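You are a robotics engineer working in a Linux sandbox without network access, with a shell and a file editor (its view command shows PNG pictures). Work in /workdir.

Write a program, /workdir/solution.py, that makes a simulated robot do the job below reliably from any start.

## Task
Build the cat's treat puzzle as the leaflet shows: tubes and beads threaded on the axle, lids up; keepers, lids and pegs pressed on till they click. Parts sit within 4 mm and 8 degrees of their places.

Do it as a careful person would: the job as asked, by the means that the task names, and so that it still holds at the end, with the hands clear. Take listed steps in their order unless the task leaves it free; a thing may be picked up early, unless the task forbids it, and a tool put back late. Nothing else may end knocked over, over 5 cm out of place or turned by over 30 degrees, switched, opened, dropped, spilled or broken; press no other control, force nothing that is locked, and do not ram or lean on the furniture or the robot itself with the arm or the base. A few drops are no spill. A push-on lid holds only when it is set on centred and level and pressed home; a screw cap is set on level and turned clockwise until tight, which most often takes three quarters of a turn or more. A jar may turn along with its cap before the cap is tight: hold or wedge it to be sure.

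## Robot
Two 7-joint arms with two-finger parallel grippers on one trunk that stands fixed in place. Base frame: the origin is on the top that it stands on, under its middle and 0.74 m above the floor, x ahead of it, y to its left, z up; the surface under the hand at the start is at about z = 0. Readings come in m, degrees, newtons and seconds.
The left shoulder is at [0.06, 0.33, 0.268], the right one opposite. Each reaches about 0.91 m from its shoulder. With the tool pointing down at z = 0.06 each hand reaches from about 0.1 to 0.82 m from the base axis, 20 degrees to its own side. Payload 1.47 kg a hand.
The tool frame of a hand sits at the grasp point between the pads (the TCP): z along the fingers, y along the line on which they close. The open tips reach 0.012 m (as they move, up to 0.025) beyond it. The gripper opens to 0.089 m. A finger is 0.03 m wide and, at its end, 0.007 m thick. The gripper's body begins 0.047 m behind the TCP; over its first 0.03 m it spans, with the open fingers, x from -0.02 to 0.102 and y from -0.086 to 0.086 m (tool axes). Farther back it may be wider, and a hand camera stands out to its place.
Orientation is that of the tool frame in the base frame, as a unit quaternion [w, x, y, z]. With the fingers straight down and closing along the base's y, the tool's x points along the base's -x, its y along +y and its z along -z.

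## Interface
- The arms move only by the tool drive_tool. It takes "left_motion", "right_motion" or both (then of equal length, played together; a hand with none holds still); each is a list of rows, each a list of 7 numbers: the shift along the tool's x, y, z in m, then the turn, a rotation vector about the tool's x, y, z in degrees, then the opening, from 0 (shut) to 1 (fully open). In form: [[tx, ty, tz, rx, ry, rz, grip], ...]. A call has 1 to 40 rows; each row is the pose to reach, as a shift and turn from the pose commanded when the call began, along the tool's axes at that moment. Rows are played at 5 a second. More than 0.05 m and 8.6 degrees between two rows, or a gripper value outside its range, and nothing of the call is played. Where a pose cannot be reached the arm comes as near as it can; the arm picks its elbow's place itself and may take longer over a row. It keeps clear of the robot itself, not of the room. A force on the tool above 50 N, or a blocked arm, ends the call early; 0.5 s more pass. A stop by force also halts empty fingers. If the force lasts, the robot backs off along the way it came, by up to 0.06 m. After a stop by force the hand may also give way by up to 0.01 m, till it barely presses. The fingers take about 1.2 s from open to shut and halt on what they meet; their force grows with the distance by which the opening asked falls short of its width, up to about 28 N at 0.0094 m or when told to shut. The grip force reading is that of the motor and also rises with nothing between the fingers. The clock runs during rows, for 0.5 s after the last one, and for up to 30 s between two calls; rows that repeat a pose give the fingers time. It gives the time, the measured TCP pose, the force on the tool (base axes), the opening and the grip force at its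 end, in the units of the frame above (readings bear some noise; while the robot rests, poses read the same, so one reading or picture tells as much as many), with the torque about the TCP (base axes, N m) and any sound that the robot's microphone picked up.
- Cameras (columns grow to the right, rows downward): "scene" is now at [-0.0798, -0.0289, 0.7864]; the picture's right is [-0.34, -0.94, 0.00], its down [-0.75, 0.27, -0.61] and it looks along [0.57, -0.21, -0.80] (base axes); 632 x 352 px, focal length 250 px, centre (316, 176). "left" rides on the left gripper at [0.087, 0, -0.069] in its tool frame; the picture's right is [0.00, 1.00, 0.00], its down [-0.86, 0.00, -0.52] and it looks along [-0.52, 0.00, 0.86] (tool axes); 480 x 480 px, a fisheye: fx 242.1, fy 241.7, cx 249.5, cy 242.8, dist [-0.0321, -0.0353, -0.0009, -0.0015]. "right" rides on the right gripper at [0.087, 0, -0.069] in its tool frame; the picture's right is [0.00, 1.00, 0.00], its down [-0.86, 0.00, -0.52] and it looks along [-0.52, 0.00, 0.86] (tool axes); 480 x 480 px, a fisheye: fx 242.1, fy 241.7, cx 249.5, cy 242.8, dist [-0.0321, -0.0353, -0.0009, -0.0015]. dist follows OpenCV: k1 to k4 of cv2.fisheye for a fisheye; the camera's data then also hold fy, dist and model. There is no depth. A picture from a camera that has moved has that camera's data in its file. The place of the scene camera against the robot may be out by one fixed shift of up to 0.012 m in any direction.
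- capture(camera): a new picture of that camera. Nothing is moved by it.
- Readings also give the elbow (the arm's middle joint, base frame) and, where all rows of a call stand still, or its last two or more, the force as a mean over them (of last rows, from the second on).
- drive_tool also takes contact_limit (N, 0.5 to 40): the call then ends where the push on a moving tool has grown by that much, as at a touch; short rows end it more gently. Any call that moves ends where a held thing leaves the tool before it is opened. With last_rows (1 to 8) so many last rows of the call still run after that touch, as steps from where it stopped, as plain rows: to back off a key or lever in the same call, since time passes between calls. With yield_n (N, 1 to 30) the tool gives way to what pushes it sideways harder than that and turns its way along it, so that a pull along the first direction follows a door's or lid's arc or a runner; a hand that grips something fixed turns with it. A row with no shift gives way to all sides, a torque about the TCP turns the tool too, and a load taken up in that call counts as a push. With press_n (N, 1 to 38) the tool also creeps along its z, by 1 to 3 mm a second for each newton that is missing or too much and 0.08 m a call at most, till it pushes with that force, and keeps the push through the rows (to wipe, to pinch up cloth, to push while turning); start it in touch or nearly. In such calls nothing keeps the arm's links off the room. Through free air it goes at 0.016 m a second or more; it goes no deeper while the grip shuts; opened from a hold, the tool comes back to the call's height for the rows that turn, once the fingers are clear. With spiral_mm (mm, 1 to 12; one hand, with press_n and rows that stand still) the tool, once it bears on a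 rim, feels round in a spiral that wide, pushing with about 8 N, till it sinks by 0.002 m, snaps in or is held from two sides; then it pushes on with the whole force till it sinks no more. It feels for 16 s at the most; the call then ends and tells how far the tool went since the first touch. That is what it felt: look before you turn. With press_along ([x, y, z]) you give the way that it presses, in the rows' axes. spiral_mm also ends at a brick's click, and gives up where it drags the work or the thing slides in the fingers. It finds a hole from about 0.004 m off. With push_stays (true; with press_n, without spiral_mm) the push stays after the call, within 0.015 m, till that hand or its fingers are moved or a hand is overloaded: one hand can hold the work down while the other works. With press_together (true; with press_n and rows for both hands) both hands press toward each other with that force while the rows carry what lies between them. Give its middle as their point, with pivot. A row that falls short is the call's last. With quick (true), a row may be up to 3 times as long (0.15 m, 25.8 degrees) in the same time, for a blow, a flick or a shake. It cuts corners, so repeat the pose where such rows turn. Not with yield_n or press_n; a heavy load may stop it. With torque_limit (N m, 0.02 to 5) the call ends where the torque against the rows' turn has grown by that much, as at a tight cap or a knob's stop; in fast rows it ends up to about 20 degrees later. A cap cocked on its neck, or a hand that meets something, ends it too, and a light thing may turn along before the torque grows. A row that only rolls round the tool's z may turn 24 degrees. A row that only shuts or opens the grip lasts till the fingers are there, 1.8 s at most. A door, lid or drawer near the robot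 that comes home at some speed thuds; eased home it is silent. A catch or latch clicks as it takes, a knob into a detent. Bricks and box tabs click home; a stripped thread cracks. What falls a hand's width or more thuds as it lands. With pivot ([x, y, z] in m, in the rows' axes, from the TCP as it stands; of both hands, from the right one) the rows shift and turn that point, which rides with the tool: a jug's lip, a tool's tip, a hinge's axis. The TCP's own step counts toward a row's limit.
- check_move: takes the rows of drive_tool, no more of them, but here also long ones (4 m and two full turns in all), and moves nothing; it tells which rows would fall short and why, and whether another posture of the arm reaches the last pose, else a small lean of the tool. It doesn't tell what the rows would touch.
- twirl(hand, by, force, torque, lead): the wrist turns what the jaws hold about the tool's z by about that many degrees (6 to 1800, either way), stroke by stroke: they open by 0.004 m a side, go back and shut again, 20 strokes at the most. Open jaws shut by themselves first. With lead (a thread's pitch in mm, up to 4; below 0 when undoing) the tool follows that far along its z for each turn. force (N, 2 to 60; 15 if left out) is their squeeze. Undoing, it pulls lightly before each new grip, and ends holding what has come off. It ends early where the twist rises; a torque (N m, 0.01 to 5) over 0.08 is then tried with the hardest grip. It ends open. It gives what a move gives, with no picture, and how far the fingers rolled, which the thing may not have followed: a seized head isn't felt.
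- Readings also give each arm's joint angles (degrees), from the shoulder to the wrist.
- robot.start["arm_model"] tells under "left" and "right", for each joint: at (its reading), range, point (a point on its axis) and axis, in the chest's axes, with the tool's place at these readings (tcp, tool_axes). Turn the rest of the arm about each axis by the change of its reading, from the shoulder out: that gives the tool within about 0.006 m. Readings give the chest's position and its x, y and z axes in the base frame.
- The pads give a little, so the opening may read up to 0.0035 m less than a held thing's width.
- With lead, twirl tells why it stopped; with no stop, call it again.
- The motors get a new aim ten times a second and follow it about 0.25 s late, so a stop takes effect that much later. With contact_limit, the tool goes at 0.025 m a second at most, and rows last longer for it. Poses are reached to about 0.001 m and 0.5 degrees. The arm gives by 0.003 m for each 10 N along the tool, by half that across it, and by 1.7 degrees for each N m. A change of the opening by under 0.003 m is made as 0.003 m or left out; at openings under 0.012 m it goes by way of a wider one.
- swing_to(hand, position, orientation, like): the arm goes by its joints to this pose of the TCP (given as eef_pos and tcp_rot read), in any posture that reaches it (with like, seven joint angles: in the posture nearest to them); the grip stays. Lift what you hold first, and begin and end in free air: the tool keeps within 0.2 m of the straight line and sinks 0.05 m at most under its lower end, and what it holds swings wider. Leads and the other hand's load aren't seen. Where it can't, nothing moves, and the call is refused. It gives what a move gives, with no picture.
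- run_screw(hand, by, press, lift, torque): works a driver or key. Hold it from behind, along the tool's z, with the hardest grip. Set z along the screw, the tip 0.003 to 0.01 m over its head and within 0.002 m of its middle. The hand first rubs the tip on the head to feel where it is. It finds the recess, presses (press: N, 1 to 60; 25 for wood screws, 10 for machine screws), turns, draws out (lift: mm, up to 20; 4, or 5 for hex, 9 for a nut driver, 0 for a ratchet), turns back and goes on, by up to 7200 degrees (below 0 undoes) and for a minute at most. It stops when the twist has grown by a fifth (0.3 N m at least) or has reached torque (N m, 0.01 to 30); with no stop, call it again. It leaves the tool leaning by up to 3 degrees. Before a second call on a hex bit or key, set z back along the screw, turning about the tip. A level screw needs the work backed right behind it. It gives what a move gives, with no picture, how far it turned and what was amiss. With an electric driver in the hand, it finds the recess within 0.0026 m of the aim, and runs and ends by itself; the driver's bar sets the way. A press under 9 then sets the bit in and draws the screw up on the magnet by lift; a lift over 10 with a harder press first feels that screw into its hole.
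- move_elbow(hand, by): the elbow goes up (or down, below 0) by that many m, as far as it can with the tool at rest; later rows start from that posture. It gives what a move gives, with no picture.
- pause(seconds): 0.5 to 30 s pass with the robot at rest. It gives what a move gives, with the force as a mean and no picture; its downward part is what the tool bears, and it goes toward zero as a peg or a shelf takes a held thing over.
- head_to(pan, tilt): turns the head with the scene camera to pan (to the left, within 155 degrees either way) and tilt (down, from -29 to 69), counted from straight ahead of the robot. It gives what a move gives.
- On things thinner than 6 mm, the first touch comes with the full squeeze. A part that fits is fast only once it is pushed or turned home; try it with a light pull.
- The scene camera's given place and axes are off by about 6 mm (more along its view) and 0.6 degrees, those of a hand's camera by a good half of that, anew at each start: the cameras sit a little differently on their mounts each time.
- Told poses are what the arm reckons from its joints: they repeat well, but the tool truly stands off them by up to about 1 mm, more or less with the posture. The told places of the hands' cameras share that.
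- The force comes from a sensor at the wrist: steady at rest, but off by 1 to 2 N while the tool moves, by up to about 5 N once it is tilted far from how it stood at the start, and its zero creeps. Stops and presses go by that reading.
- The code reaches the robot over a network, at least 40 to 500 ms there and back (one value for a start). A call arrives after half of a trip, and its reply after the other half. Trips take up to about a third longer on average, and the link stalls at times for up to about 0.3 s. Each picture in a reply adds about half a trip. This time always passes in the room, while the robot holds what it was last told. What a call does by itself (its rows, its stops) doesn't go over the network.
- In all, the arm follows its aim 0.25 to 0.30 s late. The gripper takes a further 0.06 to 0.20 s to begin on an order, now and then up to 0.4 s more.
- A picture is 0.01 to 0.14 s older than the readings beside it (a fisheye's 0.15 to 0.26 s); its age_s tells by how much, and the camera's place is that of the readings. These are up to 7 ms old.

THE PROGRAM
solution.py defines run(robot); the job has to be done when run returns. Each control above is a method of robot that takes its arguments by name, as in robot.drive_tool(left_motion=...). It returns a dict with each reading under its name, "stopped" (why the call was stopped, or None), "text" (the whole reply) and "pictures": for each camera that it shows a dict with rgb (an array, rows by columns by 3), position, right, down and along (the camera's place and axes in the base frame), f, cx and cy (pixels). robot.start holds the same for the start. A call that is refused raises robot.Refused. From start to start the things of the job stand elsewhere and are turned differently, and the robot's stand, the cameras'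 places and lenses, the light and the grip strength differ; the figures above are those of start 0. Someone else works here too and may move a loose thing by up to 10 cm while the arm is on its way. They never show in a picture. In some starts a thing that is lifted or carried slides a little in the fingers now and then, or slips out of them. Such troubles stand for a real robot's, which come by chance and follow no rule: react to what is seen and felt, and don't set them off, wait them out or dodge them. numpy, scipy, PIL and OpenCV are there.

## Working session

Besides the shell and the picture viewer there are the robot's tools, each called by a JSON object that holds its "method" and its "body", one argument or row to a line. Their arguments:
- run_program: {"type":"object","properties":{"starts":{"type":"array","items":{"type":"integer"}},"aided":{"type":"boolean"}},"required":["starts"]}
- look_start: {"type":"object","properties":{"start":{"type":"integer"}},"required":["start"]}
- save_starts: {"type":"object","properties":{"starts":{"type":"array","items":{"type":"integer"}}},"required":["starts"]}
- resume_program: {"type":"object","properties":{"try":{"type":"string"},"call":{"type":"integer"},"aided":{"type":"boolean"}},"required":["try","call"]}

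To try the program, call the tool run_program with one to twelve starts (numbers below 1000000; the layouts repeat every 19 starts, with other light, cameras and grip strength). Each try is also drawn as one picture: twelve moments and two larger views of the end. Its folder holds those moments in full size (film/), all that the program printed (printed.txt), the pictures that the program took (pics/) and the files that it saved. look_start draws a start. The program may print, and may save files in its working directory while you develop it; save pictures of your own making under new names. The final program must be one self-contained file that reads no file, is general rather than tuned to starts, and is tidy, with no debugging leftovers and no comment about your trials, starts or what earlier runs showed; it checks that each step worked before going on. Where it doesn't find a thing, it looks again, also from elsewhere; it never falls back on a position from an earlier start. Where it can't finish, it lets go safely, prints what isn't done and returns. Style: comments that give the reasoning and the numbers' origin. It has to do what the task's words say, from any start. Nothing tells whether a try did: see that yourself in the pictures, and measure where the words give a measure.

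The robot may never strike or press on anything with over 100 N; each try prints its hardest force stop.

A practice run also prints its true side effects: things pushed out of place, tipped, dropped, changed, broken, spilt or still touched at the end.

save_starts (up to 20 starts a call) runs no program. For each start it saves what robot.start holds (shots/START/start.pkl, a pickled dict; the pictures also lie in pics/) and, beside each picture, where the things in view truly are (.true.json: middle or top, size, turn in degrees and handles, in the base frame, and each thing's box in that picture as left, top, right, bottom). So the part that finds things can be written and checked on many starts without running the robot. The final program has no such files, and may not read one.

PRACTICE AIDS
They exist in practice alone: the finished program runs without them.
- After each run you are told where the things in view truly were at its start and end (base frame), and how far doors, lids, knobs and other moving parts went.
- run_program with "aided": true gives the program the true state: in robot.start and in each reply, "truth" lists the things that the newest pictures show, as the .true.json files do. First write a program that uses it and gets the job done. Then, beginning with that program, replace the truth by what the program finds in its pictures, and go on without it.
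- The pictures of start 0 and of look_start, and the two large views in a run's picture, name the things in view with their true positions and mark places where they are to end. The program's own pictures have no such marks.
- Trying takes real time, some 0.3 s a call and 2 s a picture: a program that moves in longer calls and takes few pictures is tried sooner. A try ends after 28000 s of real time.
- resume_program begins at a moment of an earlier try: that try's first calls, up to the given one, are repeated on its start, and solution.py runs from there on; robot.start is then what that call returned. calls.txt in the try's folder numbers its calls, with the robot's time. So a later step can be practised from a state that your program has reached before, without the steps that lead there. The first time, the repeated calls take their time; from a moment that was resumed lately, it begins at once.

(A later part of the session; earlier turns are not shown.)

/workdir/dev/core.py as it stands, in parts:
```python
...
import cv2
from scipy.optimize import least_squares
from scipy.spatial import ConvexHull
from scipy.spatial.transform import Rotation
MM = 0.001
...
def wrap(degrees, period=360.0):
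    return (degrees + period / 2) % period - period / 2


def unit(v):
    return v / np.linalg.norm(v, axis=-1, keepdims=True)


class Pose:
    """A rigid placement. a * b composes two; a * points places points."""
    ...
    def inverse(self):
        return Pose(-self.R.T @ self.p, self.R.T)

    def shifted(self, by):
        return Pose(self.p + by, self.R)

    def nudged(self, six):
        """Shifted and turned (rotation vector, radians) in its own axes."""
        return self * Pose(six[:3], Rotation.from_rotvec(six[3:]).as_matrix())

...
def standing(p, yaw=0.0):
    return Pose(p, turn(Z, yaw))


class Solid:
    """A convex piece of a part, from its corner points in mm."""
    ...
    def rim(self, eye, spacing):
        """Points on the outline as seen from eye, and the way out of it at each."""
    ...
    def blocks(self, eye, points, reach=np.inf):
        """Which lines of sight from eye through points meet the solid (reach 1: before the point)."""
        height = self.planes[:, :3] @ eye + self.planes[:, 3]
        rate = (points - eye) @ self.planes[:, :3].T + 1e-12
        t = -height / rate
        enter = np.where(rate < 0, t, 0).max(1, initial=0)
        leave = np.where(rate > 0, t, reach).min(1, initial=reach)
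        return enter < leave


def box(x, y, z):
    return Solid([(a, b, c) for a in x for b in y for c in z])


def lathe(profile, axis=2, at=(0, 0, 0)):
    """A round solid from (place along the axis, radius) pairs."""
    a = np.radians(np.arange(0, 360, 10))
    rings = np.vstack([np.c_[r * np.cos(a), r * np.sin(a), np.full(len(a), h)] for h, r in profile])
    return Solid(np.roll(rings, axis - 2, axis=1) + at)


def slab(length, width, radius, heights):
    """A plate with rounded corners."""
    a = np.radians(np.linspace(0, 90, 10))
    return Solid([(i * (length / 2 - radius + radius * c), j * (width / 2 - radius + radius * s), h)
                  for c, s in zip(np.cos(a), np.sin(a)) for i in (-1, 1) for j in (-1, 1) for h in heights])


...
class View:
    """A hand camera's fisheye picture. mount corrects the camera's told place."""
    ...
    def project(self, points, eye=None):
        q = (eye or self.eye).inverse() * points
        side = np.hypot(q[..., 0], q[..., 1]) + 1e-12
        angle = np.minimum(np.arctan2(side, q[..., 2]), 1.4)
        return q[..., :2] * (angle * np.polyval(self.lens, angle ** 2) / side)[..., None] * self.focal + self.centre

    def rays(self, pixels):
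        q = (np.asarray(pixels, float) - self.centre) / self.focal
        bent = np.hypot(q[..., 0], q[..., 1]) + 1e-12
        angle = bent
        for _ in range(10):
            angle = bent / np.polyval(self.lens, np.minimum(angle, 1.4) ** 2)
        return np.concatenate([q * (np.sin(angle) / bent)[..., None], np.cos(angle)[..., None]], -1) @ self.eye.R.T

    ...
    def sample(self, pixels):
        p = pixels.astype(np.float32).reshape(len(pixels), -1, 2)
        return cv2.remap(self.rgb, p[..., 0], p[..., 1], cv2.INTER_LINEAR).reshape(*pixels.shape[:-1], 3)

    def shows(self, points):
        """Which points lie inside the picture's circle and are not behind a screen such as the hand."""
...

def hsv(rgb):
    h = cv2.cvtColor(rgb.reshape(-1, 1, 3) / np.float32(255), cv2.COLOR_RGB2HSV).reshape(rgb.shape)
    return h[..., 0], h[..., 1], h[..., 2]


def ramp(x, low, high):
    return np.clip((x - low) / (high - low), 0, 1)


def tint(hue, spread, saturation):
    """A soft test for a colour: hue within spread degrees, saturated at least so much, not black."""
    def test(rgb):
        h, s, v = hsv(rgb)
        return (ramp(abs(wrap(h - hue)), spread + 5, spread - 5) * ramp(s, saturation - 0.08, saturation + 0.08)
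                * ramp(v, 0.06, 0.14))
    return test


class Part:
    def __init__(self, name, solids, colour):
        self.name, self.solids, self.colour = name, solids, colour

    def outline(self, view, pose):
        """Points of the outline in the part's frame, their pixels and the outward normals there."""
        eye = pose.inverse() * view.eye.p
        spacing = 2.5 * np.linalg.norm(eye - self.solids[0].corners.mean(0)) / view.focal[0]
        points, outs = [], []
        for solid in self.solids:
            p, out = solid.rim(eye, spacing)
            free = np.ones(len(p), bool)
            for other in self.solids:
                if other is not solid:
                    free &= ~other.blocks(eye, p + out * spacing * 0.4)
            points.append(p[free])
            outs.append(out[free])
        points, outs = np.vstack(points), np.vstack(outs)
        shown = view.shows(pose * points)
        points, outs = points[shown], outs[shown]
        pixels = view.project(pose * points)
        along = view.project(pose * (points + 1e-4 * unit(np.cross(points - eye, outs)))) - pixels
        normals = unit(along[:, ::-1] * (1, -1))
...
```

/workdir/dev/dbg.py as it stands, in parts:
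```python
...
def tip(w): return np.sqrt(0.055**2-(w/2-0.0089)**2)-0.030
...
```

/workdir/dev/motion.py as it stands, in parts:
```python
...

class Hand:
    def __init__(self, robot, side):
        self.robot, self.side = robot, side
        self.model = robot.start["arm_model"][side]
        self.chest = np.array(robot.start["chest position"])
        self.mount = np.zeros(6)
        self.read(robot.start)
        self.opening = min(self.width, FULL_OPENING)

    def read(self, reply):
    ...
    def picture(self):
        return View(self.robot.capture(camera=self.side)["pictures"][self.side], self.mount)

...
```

View /workdir/v/m.png

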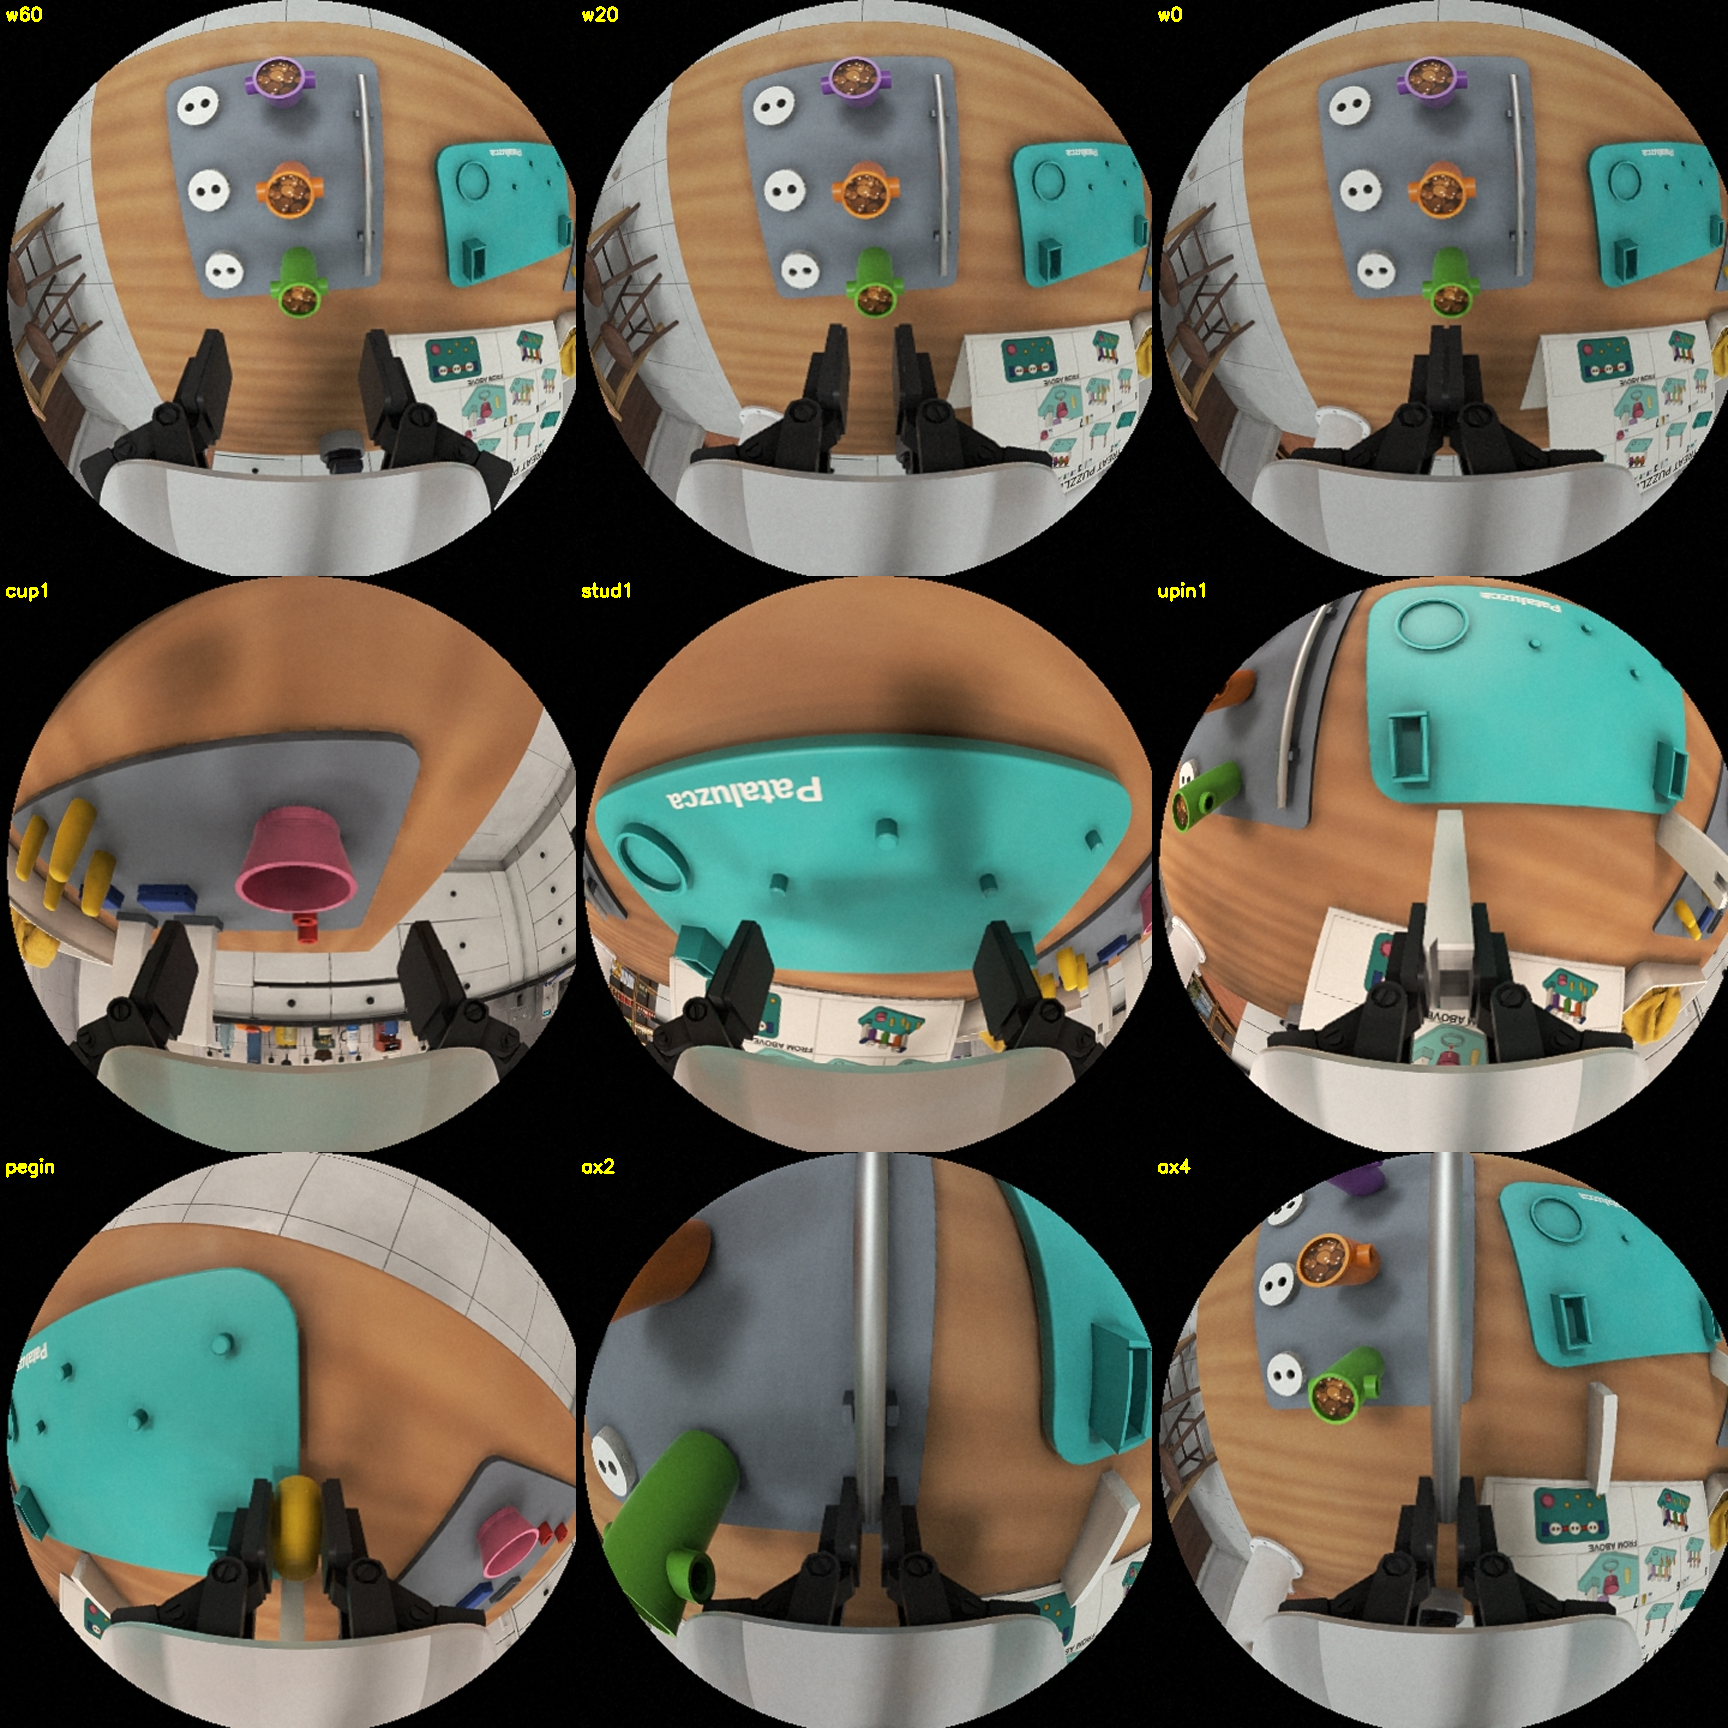

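```bash
cd /workdir/dev; cp core.py core_old.py; python3 - <<'E'
s=open('core.py').read()
s=s.replace("from scipy.optimize import least_squares\n","")
s=s.replace('''        return enter < leave
''','''        return enter < leave

    def holds(self, points):
        return (points @ self.planes[:, :3].T + self.planes[:, 3] < 0).all(-1)
''')
i=s.index('def hsv(rgb)')
s=s[:i]+'''def hsv(rgb):
    h = cv2.cvtColor(rgb.reshape(-1, 1, 3) / np.float32(255), cv2.COLOR_RGB2HSV).reshape(rgb.shape)
    return h[..., 0], h[..., 1], h[..., 2]


def ramp(x, low, high):
    return np.clip((x - low) / (high - low), 0, 1)


def tint(hue, spread, saturation):
    """A soft test for a colour: hue within spread degrees, saturated at least so much, not black."""
    def test(rgb):
        h, s, v = hsv(rgb)
        return (ramp(abs(wrap(h - hue)), spread + 5, spread - 5) * ramp(s, saturation - 0.08, saturation + 0.08)
                * ramp(v, 0.05, 0.11))
    return test


def whiteness(rgb):
    """Rises by 1 from the grey mat to white plastic, which is about 1.7 times as bright in any light."""
    return np.log(np.maximum(rgb.min(-1), 50)) / np.log(1.7)


class Part:
    """A part's shape and colour. Its outline is trusted only above the height lit."""

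    def __init__(self, name, solids, colour, lit=-np.inf):
        self.name, self.solids, self.colour, self.lit = name, solids, colour, lit * MM
        self.corners = np.vstack([solid.corners for solid in solids])
        self.middle = (self.corners.min(0) + self.corners.max(0)) / 2

    def outline(self, view, pose):
        """Points of the outline in the part's frame, their pixels and the outward normals there."""
        eye = pose.inverse() * view.eye.p
        spacing = 2.5 * np.linalg.norm(eye - self.middle) / view.focal[0]
        points, outs = [], []
        for solid in self.solids:
            p, out = solid.rim(eye, spacing)
            free = p[:, 2] > self.lit
            for other in self.solids:
                if other is not solid:
                    free &= ~other.blocks(eye, p + out * spacing * 0.4)
            points.append(p[free])
            outs.append(out[free])
        points, outs = np.vstack(points), np.vstack(outs)
        shown = view.shows(pose * points)
        points, outs = points[shown], outs[shown]
        pixels = view.project(pose * points)
        along = view.project(pose * (points + 1e-4 * unit(np.cross(points - eye, outs)))) - pixels
        normals = unit(along[:, ::-1] * (1, -1))
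        normals *= np.sign(((view.project(pose * (points + 1e-4 * outs)) - pixels) * normals).sum(1))[:, None]
        return points, pixels, normals

    def edges(self, view, pose, reach):
        """Where the picture shows the outline, searched reach pixels to either side of the model's."""
        points, pixels, normals = self.outline(view, pose)
        if not len(points):
            return points, pixels, normals, 0
        steps = np.arange(-reach - 4, reach + 4.1, 0.5)
        line = pixels[:, None] + normals[:, None] * steps[:, None]
        aside = normals[:, None, ::-1] * (0.8, -0.8)
        strip = (view.sample(line - aside) + view.sample(line) + view.sample(line + aside)) / 3
        window = np.lib.stride_tricks.sliding_window_view
        own = window(self.colour(strip), 17, axis=1)
        colours = window(strip, 17, axis=1)
        change = np.linalg.norm(colours[..., 5:8].mean(-1) - colours[..., 9:12].mean(-1), axis=-1)
        drop = own[..., 3:7].mean(-1) - own[..., 10:14].mean(-1)
        merit = drop * np.sqrt(change) * (1 - 0.4 * (steps[8:-8] / reach) ** 2)
        rows, best = np.arange(len(points)), merit.argmax(1)
        # Blur mixes the colours of both sides; the edge lies where the mix is even.
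        profile = colours[rows, best]
        inner, outer = profile[..., 3:6].mean(-1), profile[..., 11:14].mean(-1)
        span = inner - outer
        share = ((profile[..., 5:12] - outer[..., None]) * span[..., None]).sum(1) / ((span ** 2).sum(1)[:, None] + 1)
        offset = steps[8:-8][best] + 0.5 * np.clip(share, -0.2, 1.2).sum(1) - 1.75
        seen = (drop[rows, best] > 0.3) & (np.linalg.norm(span, axis=1) > 12)
        return points[seen], (pixels + normals * offset[:, None])[seen], normals[seen], len(points)


def fit(arrange, count, reaches):
    """Lay outlines on the pictures' edges. arrange(u) gives (part, view, pose) triples for count unknowns,
    each scaled so that 1 is a likely error. Returns u and the share of the outlines that then lies on edges."""
    u = np.zeros(count)
    for reach in reaches:
        found = [part.edges(view, pose, reach) for part, view, pose in arrange(u)]

        def misses(u):
            return np.concatenate([((view.project(pose * points) - pixels) * normals).sum(1)
                                   for (_, view, pose), (points, pixels, normals, _) in zip(arrange(u), found)])
        for _ in range(4):
            miss = misses(u)
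            rates = np.array([misses(u + 1e-3 * e) - miss for e in np.eye(count)]) / 1e-3
            weighted = rates / (1 + (4 * miss / reach) ** 2)
            # Errors of 0.3 px that run alike along an edge: all points together count as some 30.
            doubt = 0.3 ** 2 * max(len(miss) / 30, 1)
            u = u - np.linalg.solve(weighted @ rates.T + doubt * np.eye(count), weighted @ miss + doubt * u)
    return u, (abs(misses(u)) < 1).sum() / max(sum(edges[3] for edges in found), 12)


def refine(part, views, pose, slack, frame=None, reaches=(7, 3, 2)):
    """The pose that fits best and how well. slack: likely errors in mm and degrees along and about
    the axes of frame, by default the room's axes at the part's middle."""
    frame = frame or Pose(pose * part.middle)
    ways = np.diag(np.r_[np.multiply(slack[:3], MM), np.radians(slack[3:])])[np.flatnonzero(slack)]
    within = frame.inverse() * pose

    def placed(u):
        return frame.nudged(u @ ways) * within

    def arrange(u):
        there = placed(u)
        return [(part, view, there) for view in views]
    u, match = fit(arrange, len(ways), reaches)
    return placed(u), match


def search(part, views, around, radius, shapes, count):
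    """The count likeliest places within radius of around. shapes are poses at x = y = 0 to be tried.
    A place is likely where the part's colour fills its level cuts and stops outside them."""
    size = np.linalg.norm(np.ptp(part.corners, axis=0))
    cell = np.clip(size / 50, 0.0015, 0.003)

    def grid(half, z):
        line = np.arange(-round(half / cell), round(half / cell) + 1) * cell
        return np.stack(np.broadcast_arrays(line[:, None], line, z), -1)
    middle, half = np.r_[around[:2], 0], radius + size / 2
    places = grid(half, 0) + middle
    layers, best, choice = {}, np.full(places.shape[:2], -np.inf), np.zeros(places.shape[:2], int)
    for k, shape in enumerate(shapes):
        heights = (shape * part.corners[part.corners[:, 2] > part.lit])[:, 2]
        kernels = {}
        for z in np.unique((heights.min() + np.ptp(heights) * np.array([0.2, 0.5, 0.8]) - 0.0006).round(3)):
            if z not in layers:
                points = places + z * Z
                layers[z] = np.min([part.colour(view.sample(view.project(points))) for view in views], 0)
            cut = shape.inverse() * grid(size / 2 + 3 * cell, z)
            inside = np.any([solid.holds(cut) for solid in part.solids], 0).astype(np.uint8)
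            if inside.any():
                beside = cv2.dilate(inside, np.ones((5, 5))) - inside
                kernels[z] = inside / inside.sum() - beside / beside.sum()
        score = np.mean([cv2.filter2D(layers[z], -1, kernel) for z, kernel in kernels.items()], 0)
        choice[score > best] = k
        best = np.maximum(best, score)
    peaks = (best == cv2.dilate(best, np.ones((9, 9)))) & (best > 0.1) & (np.linalg.norm(places - middle, axis=-1) < radius)
    order = np.argsort(-best[peaks])[:count]
    return [shapes[k].shifted(p) for k, p in zip(choice[peaks][order], places[peaks][order])]
'''
open('core.py','w').write(s)
E
cat > parts.py <<'E'


# ---------------------------------------------------------------- the kit
# Sizes in mm, as measured on the parts. Each part's origin is the middle of its foot, z up.

def tube(name, colour):
    """x runs along the hubs."""
    return Part(name + " tube", [lathe([(0, 19), (4, 20), (88, 20)]), lathe([(-28, 8.5), (28, 8.5)], 0, (0, 0, 66))], colour)


BASE = Part("base", [slab(300, 200, 30, (0, 15))], tint(175, 22, 0.2), lit=14.9)
UPRIGHT = Part("upright", [box((-8, 8), (-20, 20), (0, 128))], whiteness, lit=127.9)
KEEPER = Part("keeper", [box((-11.3, 11.3), (-23.3, 23.3), (0, 14.5))], tint(224, 20, 0.4))
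LID = Part("lid", [lathe([(0, 23), (13, 23)])], whiteness, lit=12.9)
PEG = Part("peg", [lathe([(0, 9.85), (12, 10.45), (30, 9.5), (44, 6.4)])], tint(49, 13, 0.5))
BEAD = Part("bead", [lathe([(0, 9.2), (19, 9.2)])], tint(1, 12, 0.36))
CUP = Part("cup", [lathe([(0, 21.2), (6, 21.2)]), lathe([(6, 21.2), (34.5, 28)])], tint(343, 16, 0.26))
ORANGE = tube("orange", tint(24, 12, 0.64))
GREEN = tube("green", tint(95, 28, 0.36))
PURPLE = tube("purple", tint(282, 25, 0.26))
AXLE = Part("axle", [lathe([(-117.5, 5), (117.5, 5)], 0)], whiteness)
E
cat > vis.py <<'E'
import pickle,time,glob,json
exec(open('/workdir/dev/core.py').read()); exec(open('/workdir/dev/parts.py').read()); exec(open('/workdir/dev/motion.py').read())
np.set_printoptions(precision=4,suppress=True,linewidth=170)
def load(p,cal=None):
    d=pickle.load(open(p,'rb')); v=View(d['pic'],np.zeros(6) if cal is None else cal); v.state=d.get('state'); v.truth=d.get('truth'); v.d=d
    if v.state: v.hand=Pose(v.state['p'],v.state['R']); v.screens=[(hand_shape(v.state['w']),v.hand)]
    return v
def plane(s,o,ex,ey,w,h,res):
    a,b=np.meshgrid(np.arange(-w/2,w/2,res),np.arange(-h/2,h/2,res))
    uv=s.project(np.array(o)+a[...,None]*np.array(ex)+b[...,None]*np.array(ey)).astype(np.float32)
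    return cv2.remap(s.rgb,uv[...,0],uv[...,1],cv2.INTER_CUBIC).clip(0,255).astype(np.uint8)
def grid(im,w,h,res,step=0.005):
    im=im[:,:,::-1].copy(); o=im.copy()
    for k in range(-int(w/2/step),int(w/2/step)+1):
        x=int(round((k*step+w/2)/res)); cv2.line(o,(x,0),(x,im.shape[0]),(255,255,0) if k else (0,0,255),1)
        if k%2==0:
            for q in(im,o): cv2.putText(q,str(int(round(k*step*1000))),(x+2,12),0,0.4,(0,0,255),1)
    for k in range(-int(h/2/step),int(h/2/step)+1):
        y=int(round((k*step+h/2)/res)); cv2.line(o,(0,y),(im.shape[1],y),(255,255,0) if k else (0,0,255),1)
        if k%2==0:
            for q in(im,o): cv2.putText(q,str(int(round(k*step*1000))),(2,y-2),0,0.4,(0,0,255),1)
    return cv2.addWeighted(im,0.7,o,0.3,0)
def tile(ims,cols,out=None):
    H=max(i.shape[0] for i in ims); W=max(i.shape[1] for i in ims)
    ims=[cv2.copyMakeBorder(i,0,H-i.shape[0],0,W-i.shape[1],0) for i in ims]
    while len(ims)%cols: ims.append(ims[0]*0)
    im=np.vstack([np.hstack(ims[i:i+cols]) for i in range(0,len(ims),cols)])
    if out: cv2.imwrite(out,im)
    return im
def overlay(v,items,size=600,edges=3,margin=12,label='',full=False):
    px=np.vstack([p.outline(v,q)[1] for p,q in items]+[np.zeros((0,2))])
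    if len(px)==0 or full: px=np.array([[0,0],[479,479]]); margin=0
    lo,hi=px.min(0)-margin,px.max(0)+margin; c=(lo+hi)/2; s=size/max(hi-lo)
    M=np.array([[s,0,size/2-s*c[0]],[0,s,size/2-s*c[1]]])
    im=cv2.warpAffine(v.rgb,M,(size,size),flags=cv2.INTER_CUBIC).clip(0,255).astype(np.uint8)[:,:,::-1].copy()
    T=lambda u:tuple(np.round((u*s+M[:,2])*8).astype(int))
    for p,q in items:
        for u in p.outline(v,q)[1]: cv2.circle(im,T(u),10,(255,0,255),-1,cv2.LINE_AA,3)
        if edges:
            for u in p.edges(v,q,edges)[1]: cv2.circle(im,T(u),8,(0,255,0),-1,cv2.LINE_AA,3)
    cv2.putText(im,label,(5,18),0,0.5,(0,255,255),2)
    return im
E
python3 - <<'E'
s=open('/workdir/dev/motion.py').read()
s=s.replace('''class Hand:''','''def tip(opening):
    """How far the fingertips reach beyond the TCP. They swing on links 55 mm long: 12 mm when open, 24 when shut."""
    return np.sqrt(0.055 ** 2 - (opening / 2 - 0.0089) ** 2) - 0.030


def hand_shape(opening):
    """Fingers, knuckles and body in the tool's frame, a little larger than they look from the camera."""
    inner, end = opening / 2 / MM + 1.2, tip(opening) / MM
    solids = [box((-25, 38), (-70, 70), (-75, -49))]
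    for side in (-1, 1):
        solids.append(Solid([(x, side * (inner + y), end + z) for x in (-17, 17)
                             for y, z in ((0, 2), (8, 2), (15, -20), (20, -45), (0, -60))]))
        solids.append(Solid([(x, side * y, z) for x in (-19, 19)
                             for y, z in ((inner, end - 36), (inner + 24, end - 36), (inner + 45, -50), (5, -55))]))
    return solids


class Hand:''')
s=s.replace('''        return View(self.robot.capture(camera=self.side)["pictures"][self.side], self.mount)''','''        view = View(self.read(self.robot.capture(camera=self.side))["pictures"][self.side], self.mount)
        view.screens.append((hand_shape(self.width), self.pose))
        return view''')
open('/workdir/dev/motion.py','w').write(s)
E
cat > t1.py <<'E'
from vis import *
cal=np.load('cal0.npy'); print(cal)
ims=[]
for n,c in (('005_start0/w60',0),('005_start0/w20',0),('005_start0/cup1',1),('006_start0/pegin',1)):
    v=load('../runs/'+n+'.pkl',cal[c]); uv=np.stack(np.meshgrid(np.arange(480),np.arange(480)),-1).reshape(-1,2)
    m=v.shows(v.eye.p+v.rays(uv)*0.3).reshape(480,480)
    im=v.rgb[...,::-1].astype(np.uint8).copy(); im[~m]=im[~m]//2+np.array([0,0,100],np.uint8); ims.append(cv2.resize(im,None,fx=1.5,fy=1.5)[300:])
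tile(ims,2,'/workdir/v/a.png')
E
python3 t1.py
```

```text
[[ 0.0007  0.0011 -0.0032  0.0054  0.0074  0.0046]
 [ 0.0008 -0.0004  0.0003  0.002   0.0039 -0.0028]]
```

View /workdir/v/a.png

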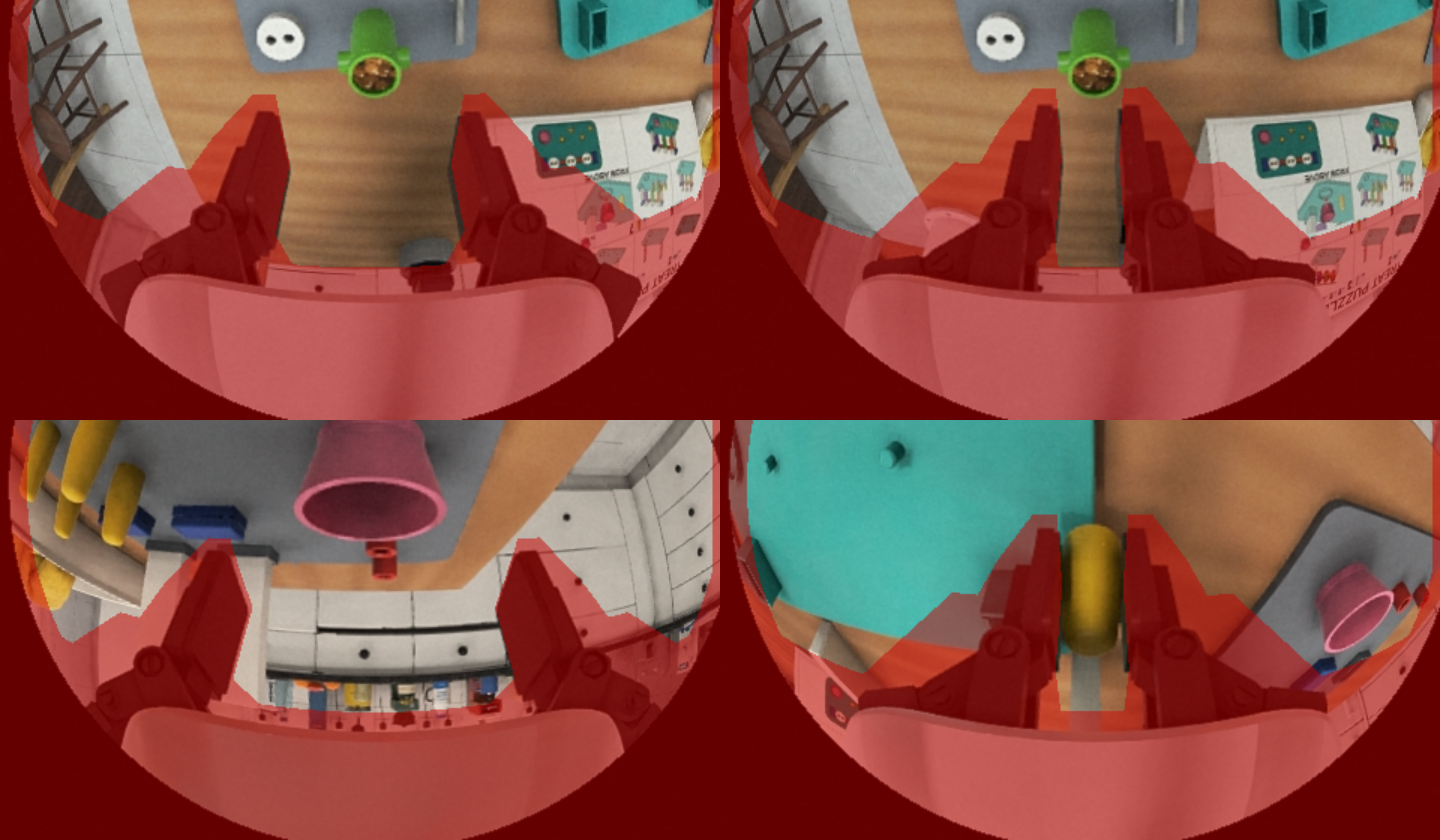

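```bash
cd /workdir/dev; sed -i 's/box((-25, 38), (-70, 70), (-75, -49))/box((-25, 35), (-70, 70), (-75, -49))/; s/((0, 2), (8, 2), (15, -20), (20, -45), (0, -60))/((0, 1), (7, 1), (12, -20), (15, -45), (0, -60))/; s/(inner + 24, end - 36), (inner + 45, -50)/(inner + 18, end - 36), (inner + 42, -50)/' motion.py
cat > t2.py <<'E'
from vis import *
D='../runs/005_start0/'
def calibrate(views,mount,pose):
    def arrange(u):
        mount[:]=u[:6]*np.repeat([0.004,0.007],3)
        there=pose.nudged(np.r_[u[6:9]*[.01,.01,.001],0,0,u[9]*0.05])
        return [(BASE,v,there) for v in views]
    u,m=fit(arrange,10,(12,6,3,2))
    return arrange(u)[0][2],m
M={}
for side,names in (('r',['cr0','cr1','cr2','cr3','cr4','cr5']),('r2',['cr0','cr1','cr3','cr5']),('l',['cl0','cl1','cl2','cl3','cl4'])):
    mount=np.zeros(6); V=[load(D+n+'.pkl',mount) for n in names]
    t=time.time(); c=search(BASE,V[:1],[0.53,-0.2],0.17,[standing((0,0,0),y) for y in range(0,180,6)],1); t1=time.time()
    p,m=refine(BASE,V[:1],c[0],(20,20,0,0,0,8),reaches=(12,5,2)); t2=time.time()
    q,m2=calibrate(V,mount,p); t3=time.time()
    print(side,c[0].p,c[0].yaw,p.p,p.yaw,m,'|',q.p,q.yaw,m2,mount,np.round([t1-t,t2-t1,t3-t2],2)); M[side]=mount.copy()
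T={t['name']+str(i):t for i,t in enumerate(json.load(open('../shots/0/pics/000_scene.true.json'))['things'])}
ims=[]
for part,view,around,period,n in ((UPRIGHT,'upA2',(0.5,-0.6),180,3),(UPRIGHT,'kp',(0.5,-0.6),180,3),(KEEPER,'kp',(0.5,-0.55),180,3),(PEG,'kp',(0.5,-0.55),1,5),(BEAD,'kp',(0.6,-0.55),1,3),(CUP,'kp',(0.6,-0.55),1,2),
   (LID,'ml0',(0.53,0.2),1,4),(ORANGE,'ml0',(0.53,0.1),180,2),(GREEN,'ml0',(0.53,0.1),180,2),(PURPLE,'ml0',(0.53,0.1),180,2),(AXLE,'ml0',(0.53,0.05),180,2)):
    v=load(D+view+'.pkl',M['l' if view[0]=='m' else 'r']); t=time.time()
    C=search(part,[v],around,0.17,[standing((0,0,0.023 if part is AXLE else 0.008),y) for y in range(0,period,3 if part is AXLE else 15)],n); t1=time.time()
    for c in C:
        p,m=refine(part,[v],c,(5,5,0,0,0,10 if period>1 else 0))
        print(part.name,view,c.p,round(c.yaw),'->',p.p,round(p.yaw,1),round(m,2))
        ims.append(overlay(v,[(part,p)],230,2,8,f'{part.name} {m:.2f}'))
    print('   t',round(t1-t,2),round(time.time()-t1,2))
tile(ims,8,'/workdir/v/a.png')
E
python3 t2.py
```

```text
r [ 0.542 -0.224  0.   ] 108.0 [ 0.5405 -0.2226  0.    ] 108.23161132772938 1.0 | [ 0.5416 -0.2251 -0.0007] 108.36646398866237 0.9528409090909091 [ 0.0009 -0.0007 -0.0001  0.0008  0.0035 -0.0019] [0.26 0.02 0.17]
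r2 [ 0.542 -0.224  0.   ] 108.0 [ 0.5405 -0.2226  0.    ] 108.23161132772938 1.0 | [ 0.5417 -0.2251 -0.0007] 108.44140617105096 0.9560344827586207 [ 0.0006 -0.0005 -0.0003  0.0013  0.0044 -0.0032] [0.23 0.02 0.12]
l [ 0.539 -0.224  0.   ] 108.0 [ 0.5386 -0.2247  0.    ] 108.14108140366271 0.4875 | [ 0.54   -0.2256 -0.0003] 108.27491397694725 0.9686304514154552 [ 0.0018  0.0002 -0.0057  0.0008  0.004  -0.001 ] [0.19 0.02 0.13]
upright upA2 [ 0.3757 -0.5757  0.008 ] 75 -> [ 0.3653 -0.5722  0.008 ] 70.4 0.71
upright upA2 [ 0.392  -0.5811  0.008 ] 75 -> [ 0.3901 -0.5812  0.008 ] 69.8 0.57
upright upA2 [ 0.4055 -0.5865  0.008 ] 60 -> [ 0.408  -0.5835  0.008 ] 47.6 0.53
   t 0.03 0.03
upright kp [ 0.4244 -0.4541  0.008 ] 90 -> [ 0.4244 -0.452   0.008 ] 90.0 0.26
upright kp [ 0.3866 -0.4757  0.008 ] 90 -> [ 0.387 -0.479  0.008] 80.3 0.5
upright kp [ 0.4298 -0.4839  0.008 ] 120 -> [ 0.4339 -0.4822  0.008 ] 129.7 0.17
   t 0.03 0.04
keeper kp [ 0.5285 -0.5635  0.008 ] 90 -> [ 0.5286 -0.5675  0.008 ] 94.0 0.99
keeper kp [ 0.449  -0.5725  0.008 ] 75 -> [ 0.4485 -0.5731  0.008 ] 94.2 0.97
keeper kp [ 0.5165 -0.574   0.008 ] 0 -> [ 0.5175 -0.5804  0.008 ] 3.9 0.34
   t 0.23 0.04
peg kp [ 0.5105 -0.46    0.008 ] 0 -> [ 0.5118 -0.4609  0.008 ] 0.0 1.0
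peg kp [ 0.494  -0.5155  0.008 ] 0 -> [ 0.4948 -0.5144  0.008 ] 0.0 1.0
peg kp [ 0.449  -0.4645  0.008 ] 0 -> [ 0.4515 -0.4651  0.008 ] 0.0 1.0
peg kp [ 0.431 -0.52   0.008] 0 -> [ 0.4349 -0.5183  0.008 ] 0.0 1.0
   t 0.04 0.05
bead kp [ 0.636  -0.5755  0.008 ] 0 -> [ 0.6404 -0.5804  0.008 ] 0.0 1.0
bead kp [ 0.6405 -0.634   0.008 ] 0 -> [ 0.6444 -0.6405  0.008 ] 0.0 1.0
bead kp [ 0.615 -0.487  0.008] 0 -> [ 0.6209 -0.4882  0.008 ] 0.0 0.2
   t 0.04 0.03
cup kp [ 0.6276 -0.4895  0.008 ] 0 -> [ 0.6338 -0.4901  0.008 ] 0.0 0.99
cup kp [ 0.6449 -0.4843  0.008 ] 0 -> [ 0.6338 -0.4901  0.008 ] 0.0 0.99
   t 0.03 0.03
lid ml0 [0.5315 0.1955 0.008 ] 0 -> [0.5309 0.1961 0.008 ] 0.0 1.0
lid ml0 [0.6305 0.2045 0.008 ] 0 -> [0.6315 0.2045 0.008 ] 0.0 1.0
lid ml0 [0.431  0.1865 0.008 ] 0 -> [0.4305 0.1871 0.008 ] 0.0 1.0
lid ml0 [0.4085 0.1865 0.008 ] 0 -> [0.4166 0.1823 0.008 ] 0.0 0.43
   t 0.02 0.04
orange tube ml0 [0.53   0.1201 0.008 ] 60 -> [0.5242 0.1186 0.008 ] 82.2 0.16
orange tube ml0 [0.5412 0.1067 0.008 ] 90 -> [0.5384 0.1051 0.008 ] 96.0 0.72
   t 0.13 0.03
green tube ml0 [0.4451 0.0978 0.008 ] 105 -> [0.4393 0.0967 0.008 ] 94.2 0.76
green tube ml0 [0.4563 0.1    0.008 ] 135 -> [0.44   0.0969 0.008 ] 94.9 0.69
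   t 0.13 0.03
purple tube ml0 [0.6417 0.0911 0.008 ] 150 -> [0.6373 0.095  0.008 ] 147.1 0.03
purple tube ml0 [0.635  0.1134 0.008 ] 90 -> [0.6394 0.1138 0.008 ] 94.6 0.7
   t 0.13 0.04
axle ml0 [0.53  0.023 0.023] 6 -> [0.5307 0.0258 0.023 ] 5.6 0.54
axle ml0 [0.566 0.026 0.023] 6 -> [0.5676 0.0256 0.023 ] 3.6 0.4
   t 0.65 0.04
```

View /workdir/v/a.png

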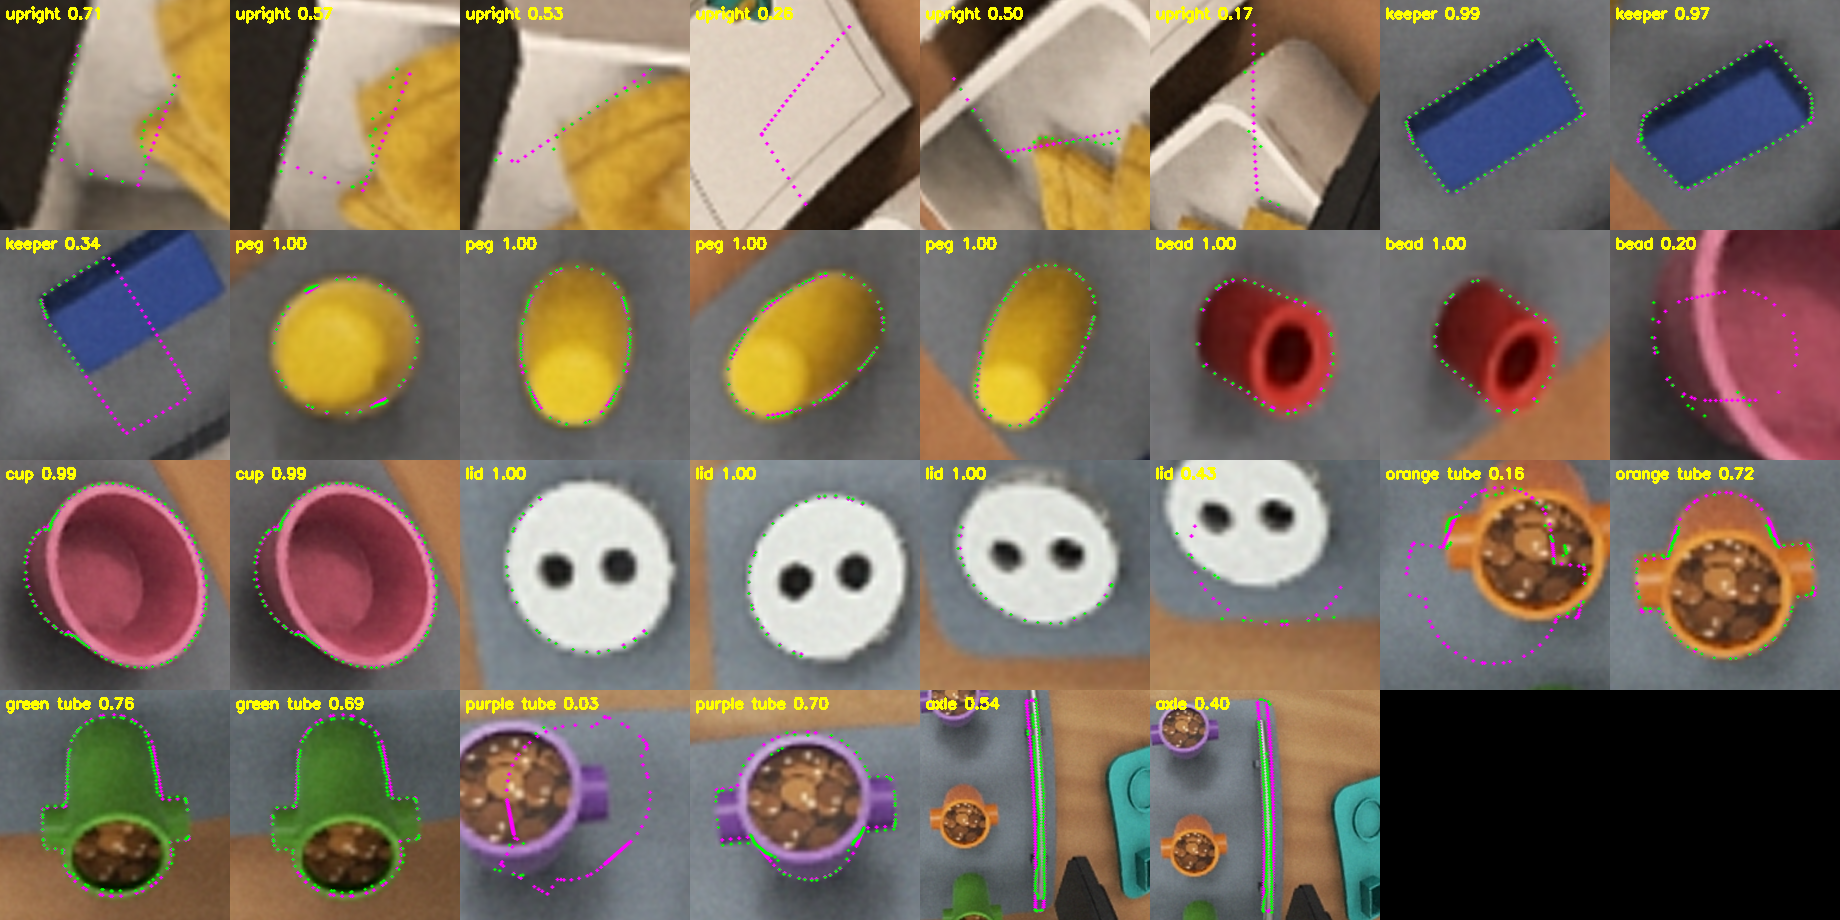

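```bash
cd /workdir/dev; cat > t3.py <<'E'
from vis import *
from scipy.optimize import least_squares
D='../runs/005_start0/'
ml,mr=np.load('cal0.npy')
VL={n:load(D+n+'.pkl',ml) for n in ['cl0','cl1','cl2','cl3','cl4','ml0','ml1','ml2','tb1','tb2','tb3','w0']}
VR={n:load(D+n+'.pkl',mr) for n in ['cr0','cr1','cr2','cr3','cr4','cr5','sock1','sock2','stud1','ring1']}
def bev(b,L=300,W=200):
    s=slab(L,W,30,(0,15-b)); t=slab(L-2*b,W-2*b,30-b,(0,15))
    return Part('base',[Solid(np.vstack([s.corners,t.corners])/MM)],BASE.colour,lit=14.9-b)
for b in (0.01,1,1.5,2,3):
  for lit in (True,False):
    P=bev(b)
    if not lit: P.lit=-1
    pose=standing([0.5416,-0.2251,0],108.4); out=[]
    for V,m in ((VR,mr),(VL,ml)):
        def arrange(u):
            m[:]=u[:6]*np.repeat([0.004,0.007],3)
            there=pose.nudged(np.r_[u[6:9]*[.01,.01,.003],0,0,u[9]*0.05])
            return [(P,v,there) for v in V.values()]
        u,mt=fit(arrange,10,(12,6,3,2)); A=arrange(u)
        r=np.concatenate([((v.project(q*e[0])-e[1])*e[2]).sum(1) for p,v,q in A for e in [p.edges(v,q,2)]])
        out.append(f'{A[0][2].p*1000} {m*1000} med {np.median(abs(r)):.3f} mean {r.mean():.3f} n {len(r)}')
    np.set_printoptions(precision=1); print(b,lit,*out,sep='\n    ')
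E
python3 t3.py
```

```text
0.01
    True
    [ 541.5995 -224.9412   -0.3393] [ 1.5427 -0.2675 -0.3999  2.1199  0.8678 -0.8621] med 0.125 mean 0.062 n 2642
    [ 539.8328 -225.7691   -0.9235] [ 1.8736  0.2313 -5.0467  1.2891  3.7228  1.6125] med 0.091 mean -0.015 n 1632
0.01
    False
    [ 541.1 -224.7    1.2] [ 1.6 -1.2 -2.5 -2.8  1.2 -6.2] med 0.232 mean 0.105 n 3146
    [ 540.1 -226.     0.7] [ 1.6 -1.5 -7.1 -3.8  4.7 -0.5] med 0.220 mean 0.321 n 2306
1
    True
    [ 541.6 -225.1    0. ] [ 1.5 -0.2  0.1  2.5  1.1  0. ] med 0.094 mean 0.048 n 2660
    [ 539.8 -225.8   -0.4] [ 1.9  0.1 -4.6  0.9  3.8  1.5] med 0.080 mean -0.017 n 1637
1
    False
    [ 541.1 -224.8    1.6] [ 1.5 -1.1 -2.1 -2.7  1.6 -5.6] med 0.245 mean 0.087 n 3148
    [ 540.1 -226.1    1.1] [ 1.5 -1.7 -6.5 -4.   5.  -0.5] med 0.216 mean 0.283 n 2315
1.5
    True
    [ 541.6 -225.1    0.2] [ 1.5 -0.2  0.4  2.5  1.3  0.5] med 0.096 mean 0.037 n 2673
    [ 539.8 -225.8   -0.1] [ 1.9 -0.  -4.4  0.6  3.7  1.4] med 0.075 mean -0.015 n 1652
1.5
    False
    [ 541.1 -224.9    1.9] [ 1.4 -1.1 -1.9 -2.5  1.8 -5.2] med 0.249 mean 0.080 n 3153
    [ 540.1 -226.1    1.3] [ 1.5 -1.7 -6.2 -4.   5.1 -0.4] med 0.220 mean 0.269 n 2319
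2
    True
    [ 541.6 -225.2    0.3] [ 1.5 -0.2  0.6  2.6  1.2  0.9] med 0.104 mean 0.028 n 2675
    [ 539.8 -225.8    0.1] [ 2.  -0.1 -4.2  0.4  3.7  1.3] med 0.074 mean -0.016 n 1648
2
    False
    [ 541.1 -224.9    2.1] [ 1.4 -1.  -1.7 -2.3  1.9 -4.6] med 0.253 mean 0.083 n 3157
    [ 540.1 -226.2    1.5] [ 1.5 -1.7 -5.9 -4.   5.2 -0.2] med 0.215 mean 0.262 n 2318
3
    True
    [ 541.6 -225.2    0.7] [ 1.5 -0.3  1.1  2.5  1.2  1.9] med 0.113 mean 0.029 n 2688
    [ 539.7 -225.9    0.6] [ 2.1 -0.3 -3.7 -0.1  3.7  1.2] med 0.070 mean -0.015 n 1649
3
    False
    [ 541.1 -225.     2.6] [ 1.3 -0.9 -1.3 -2.   2.2 -3.3] med 0.250 mean 0.092 n 3164
    [ 540.  -226.3    1.8] [ 1.6 -1.8 -5.2 -4.1  5.2 -0.1] med 0.216 mean 0.231 n 2328
```

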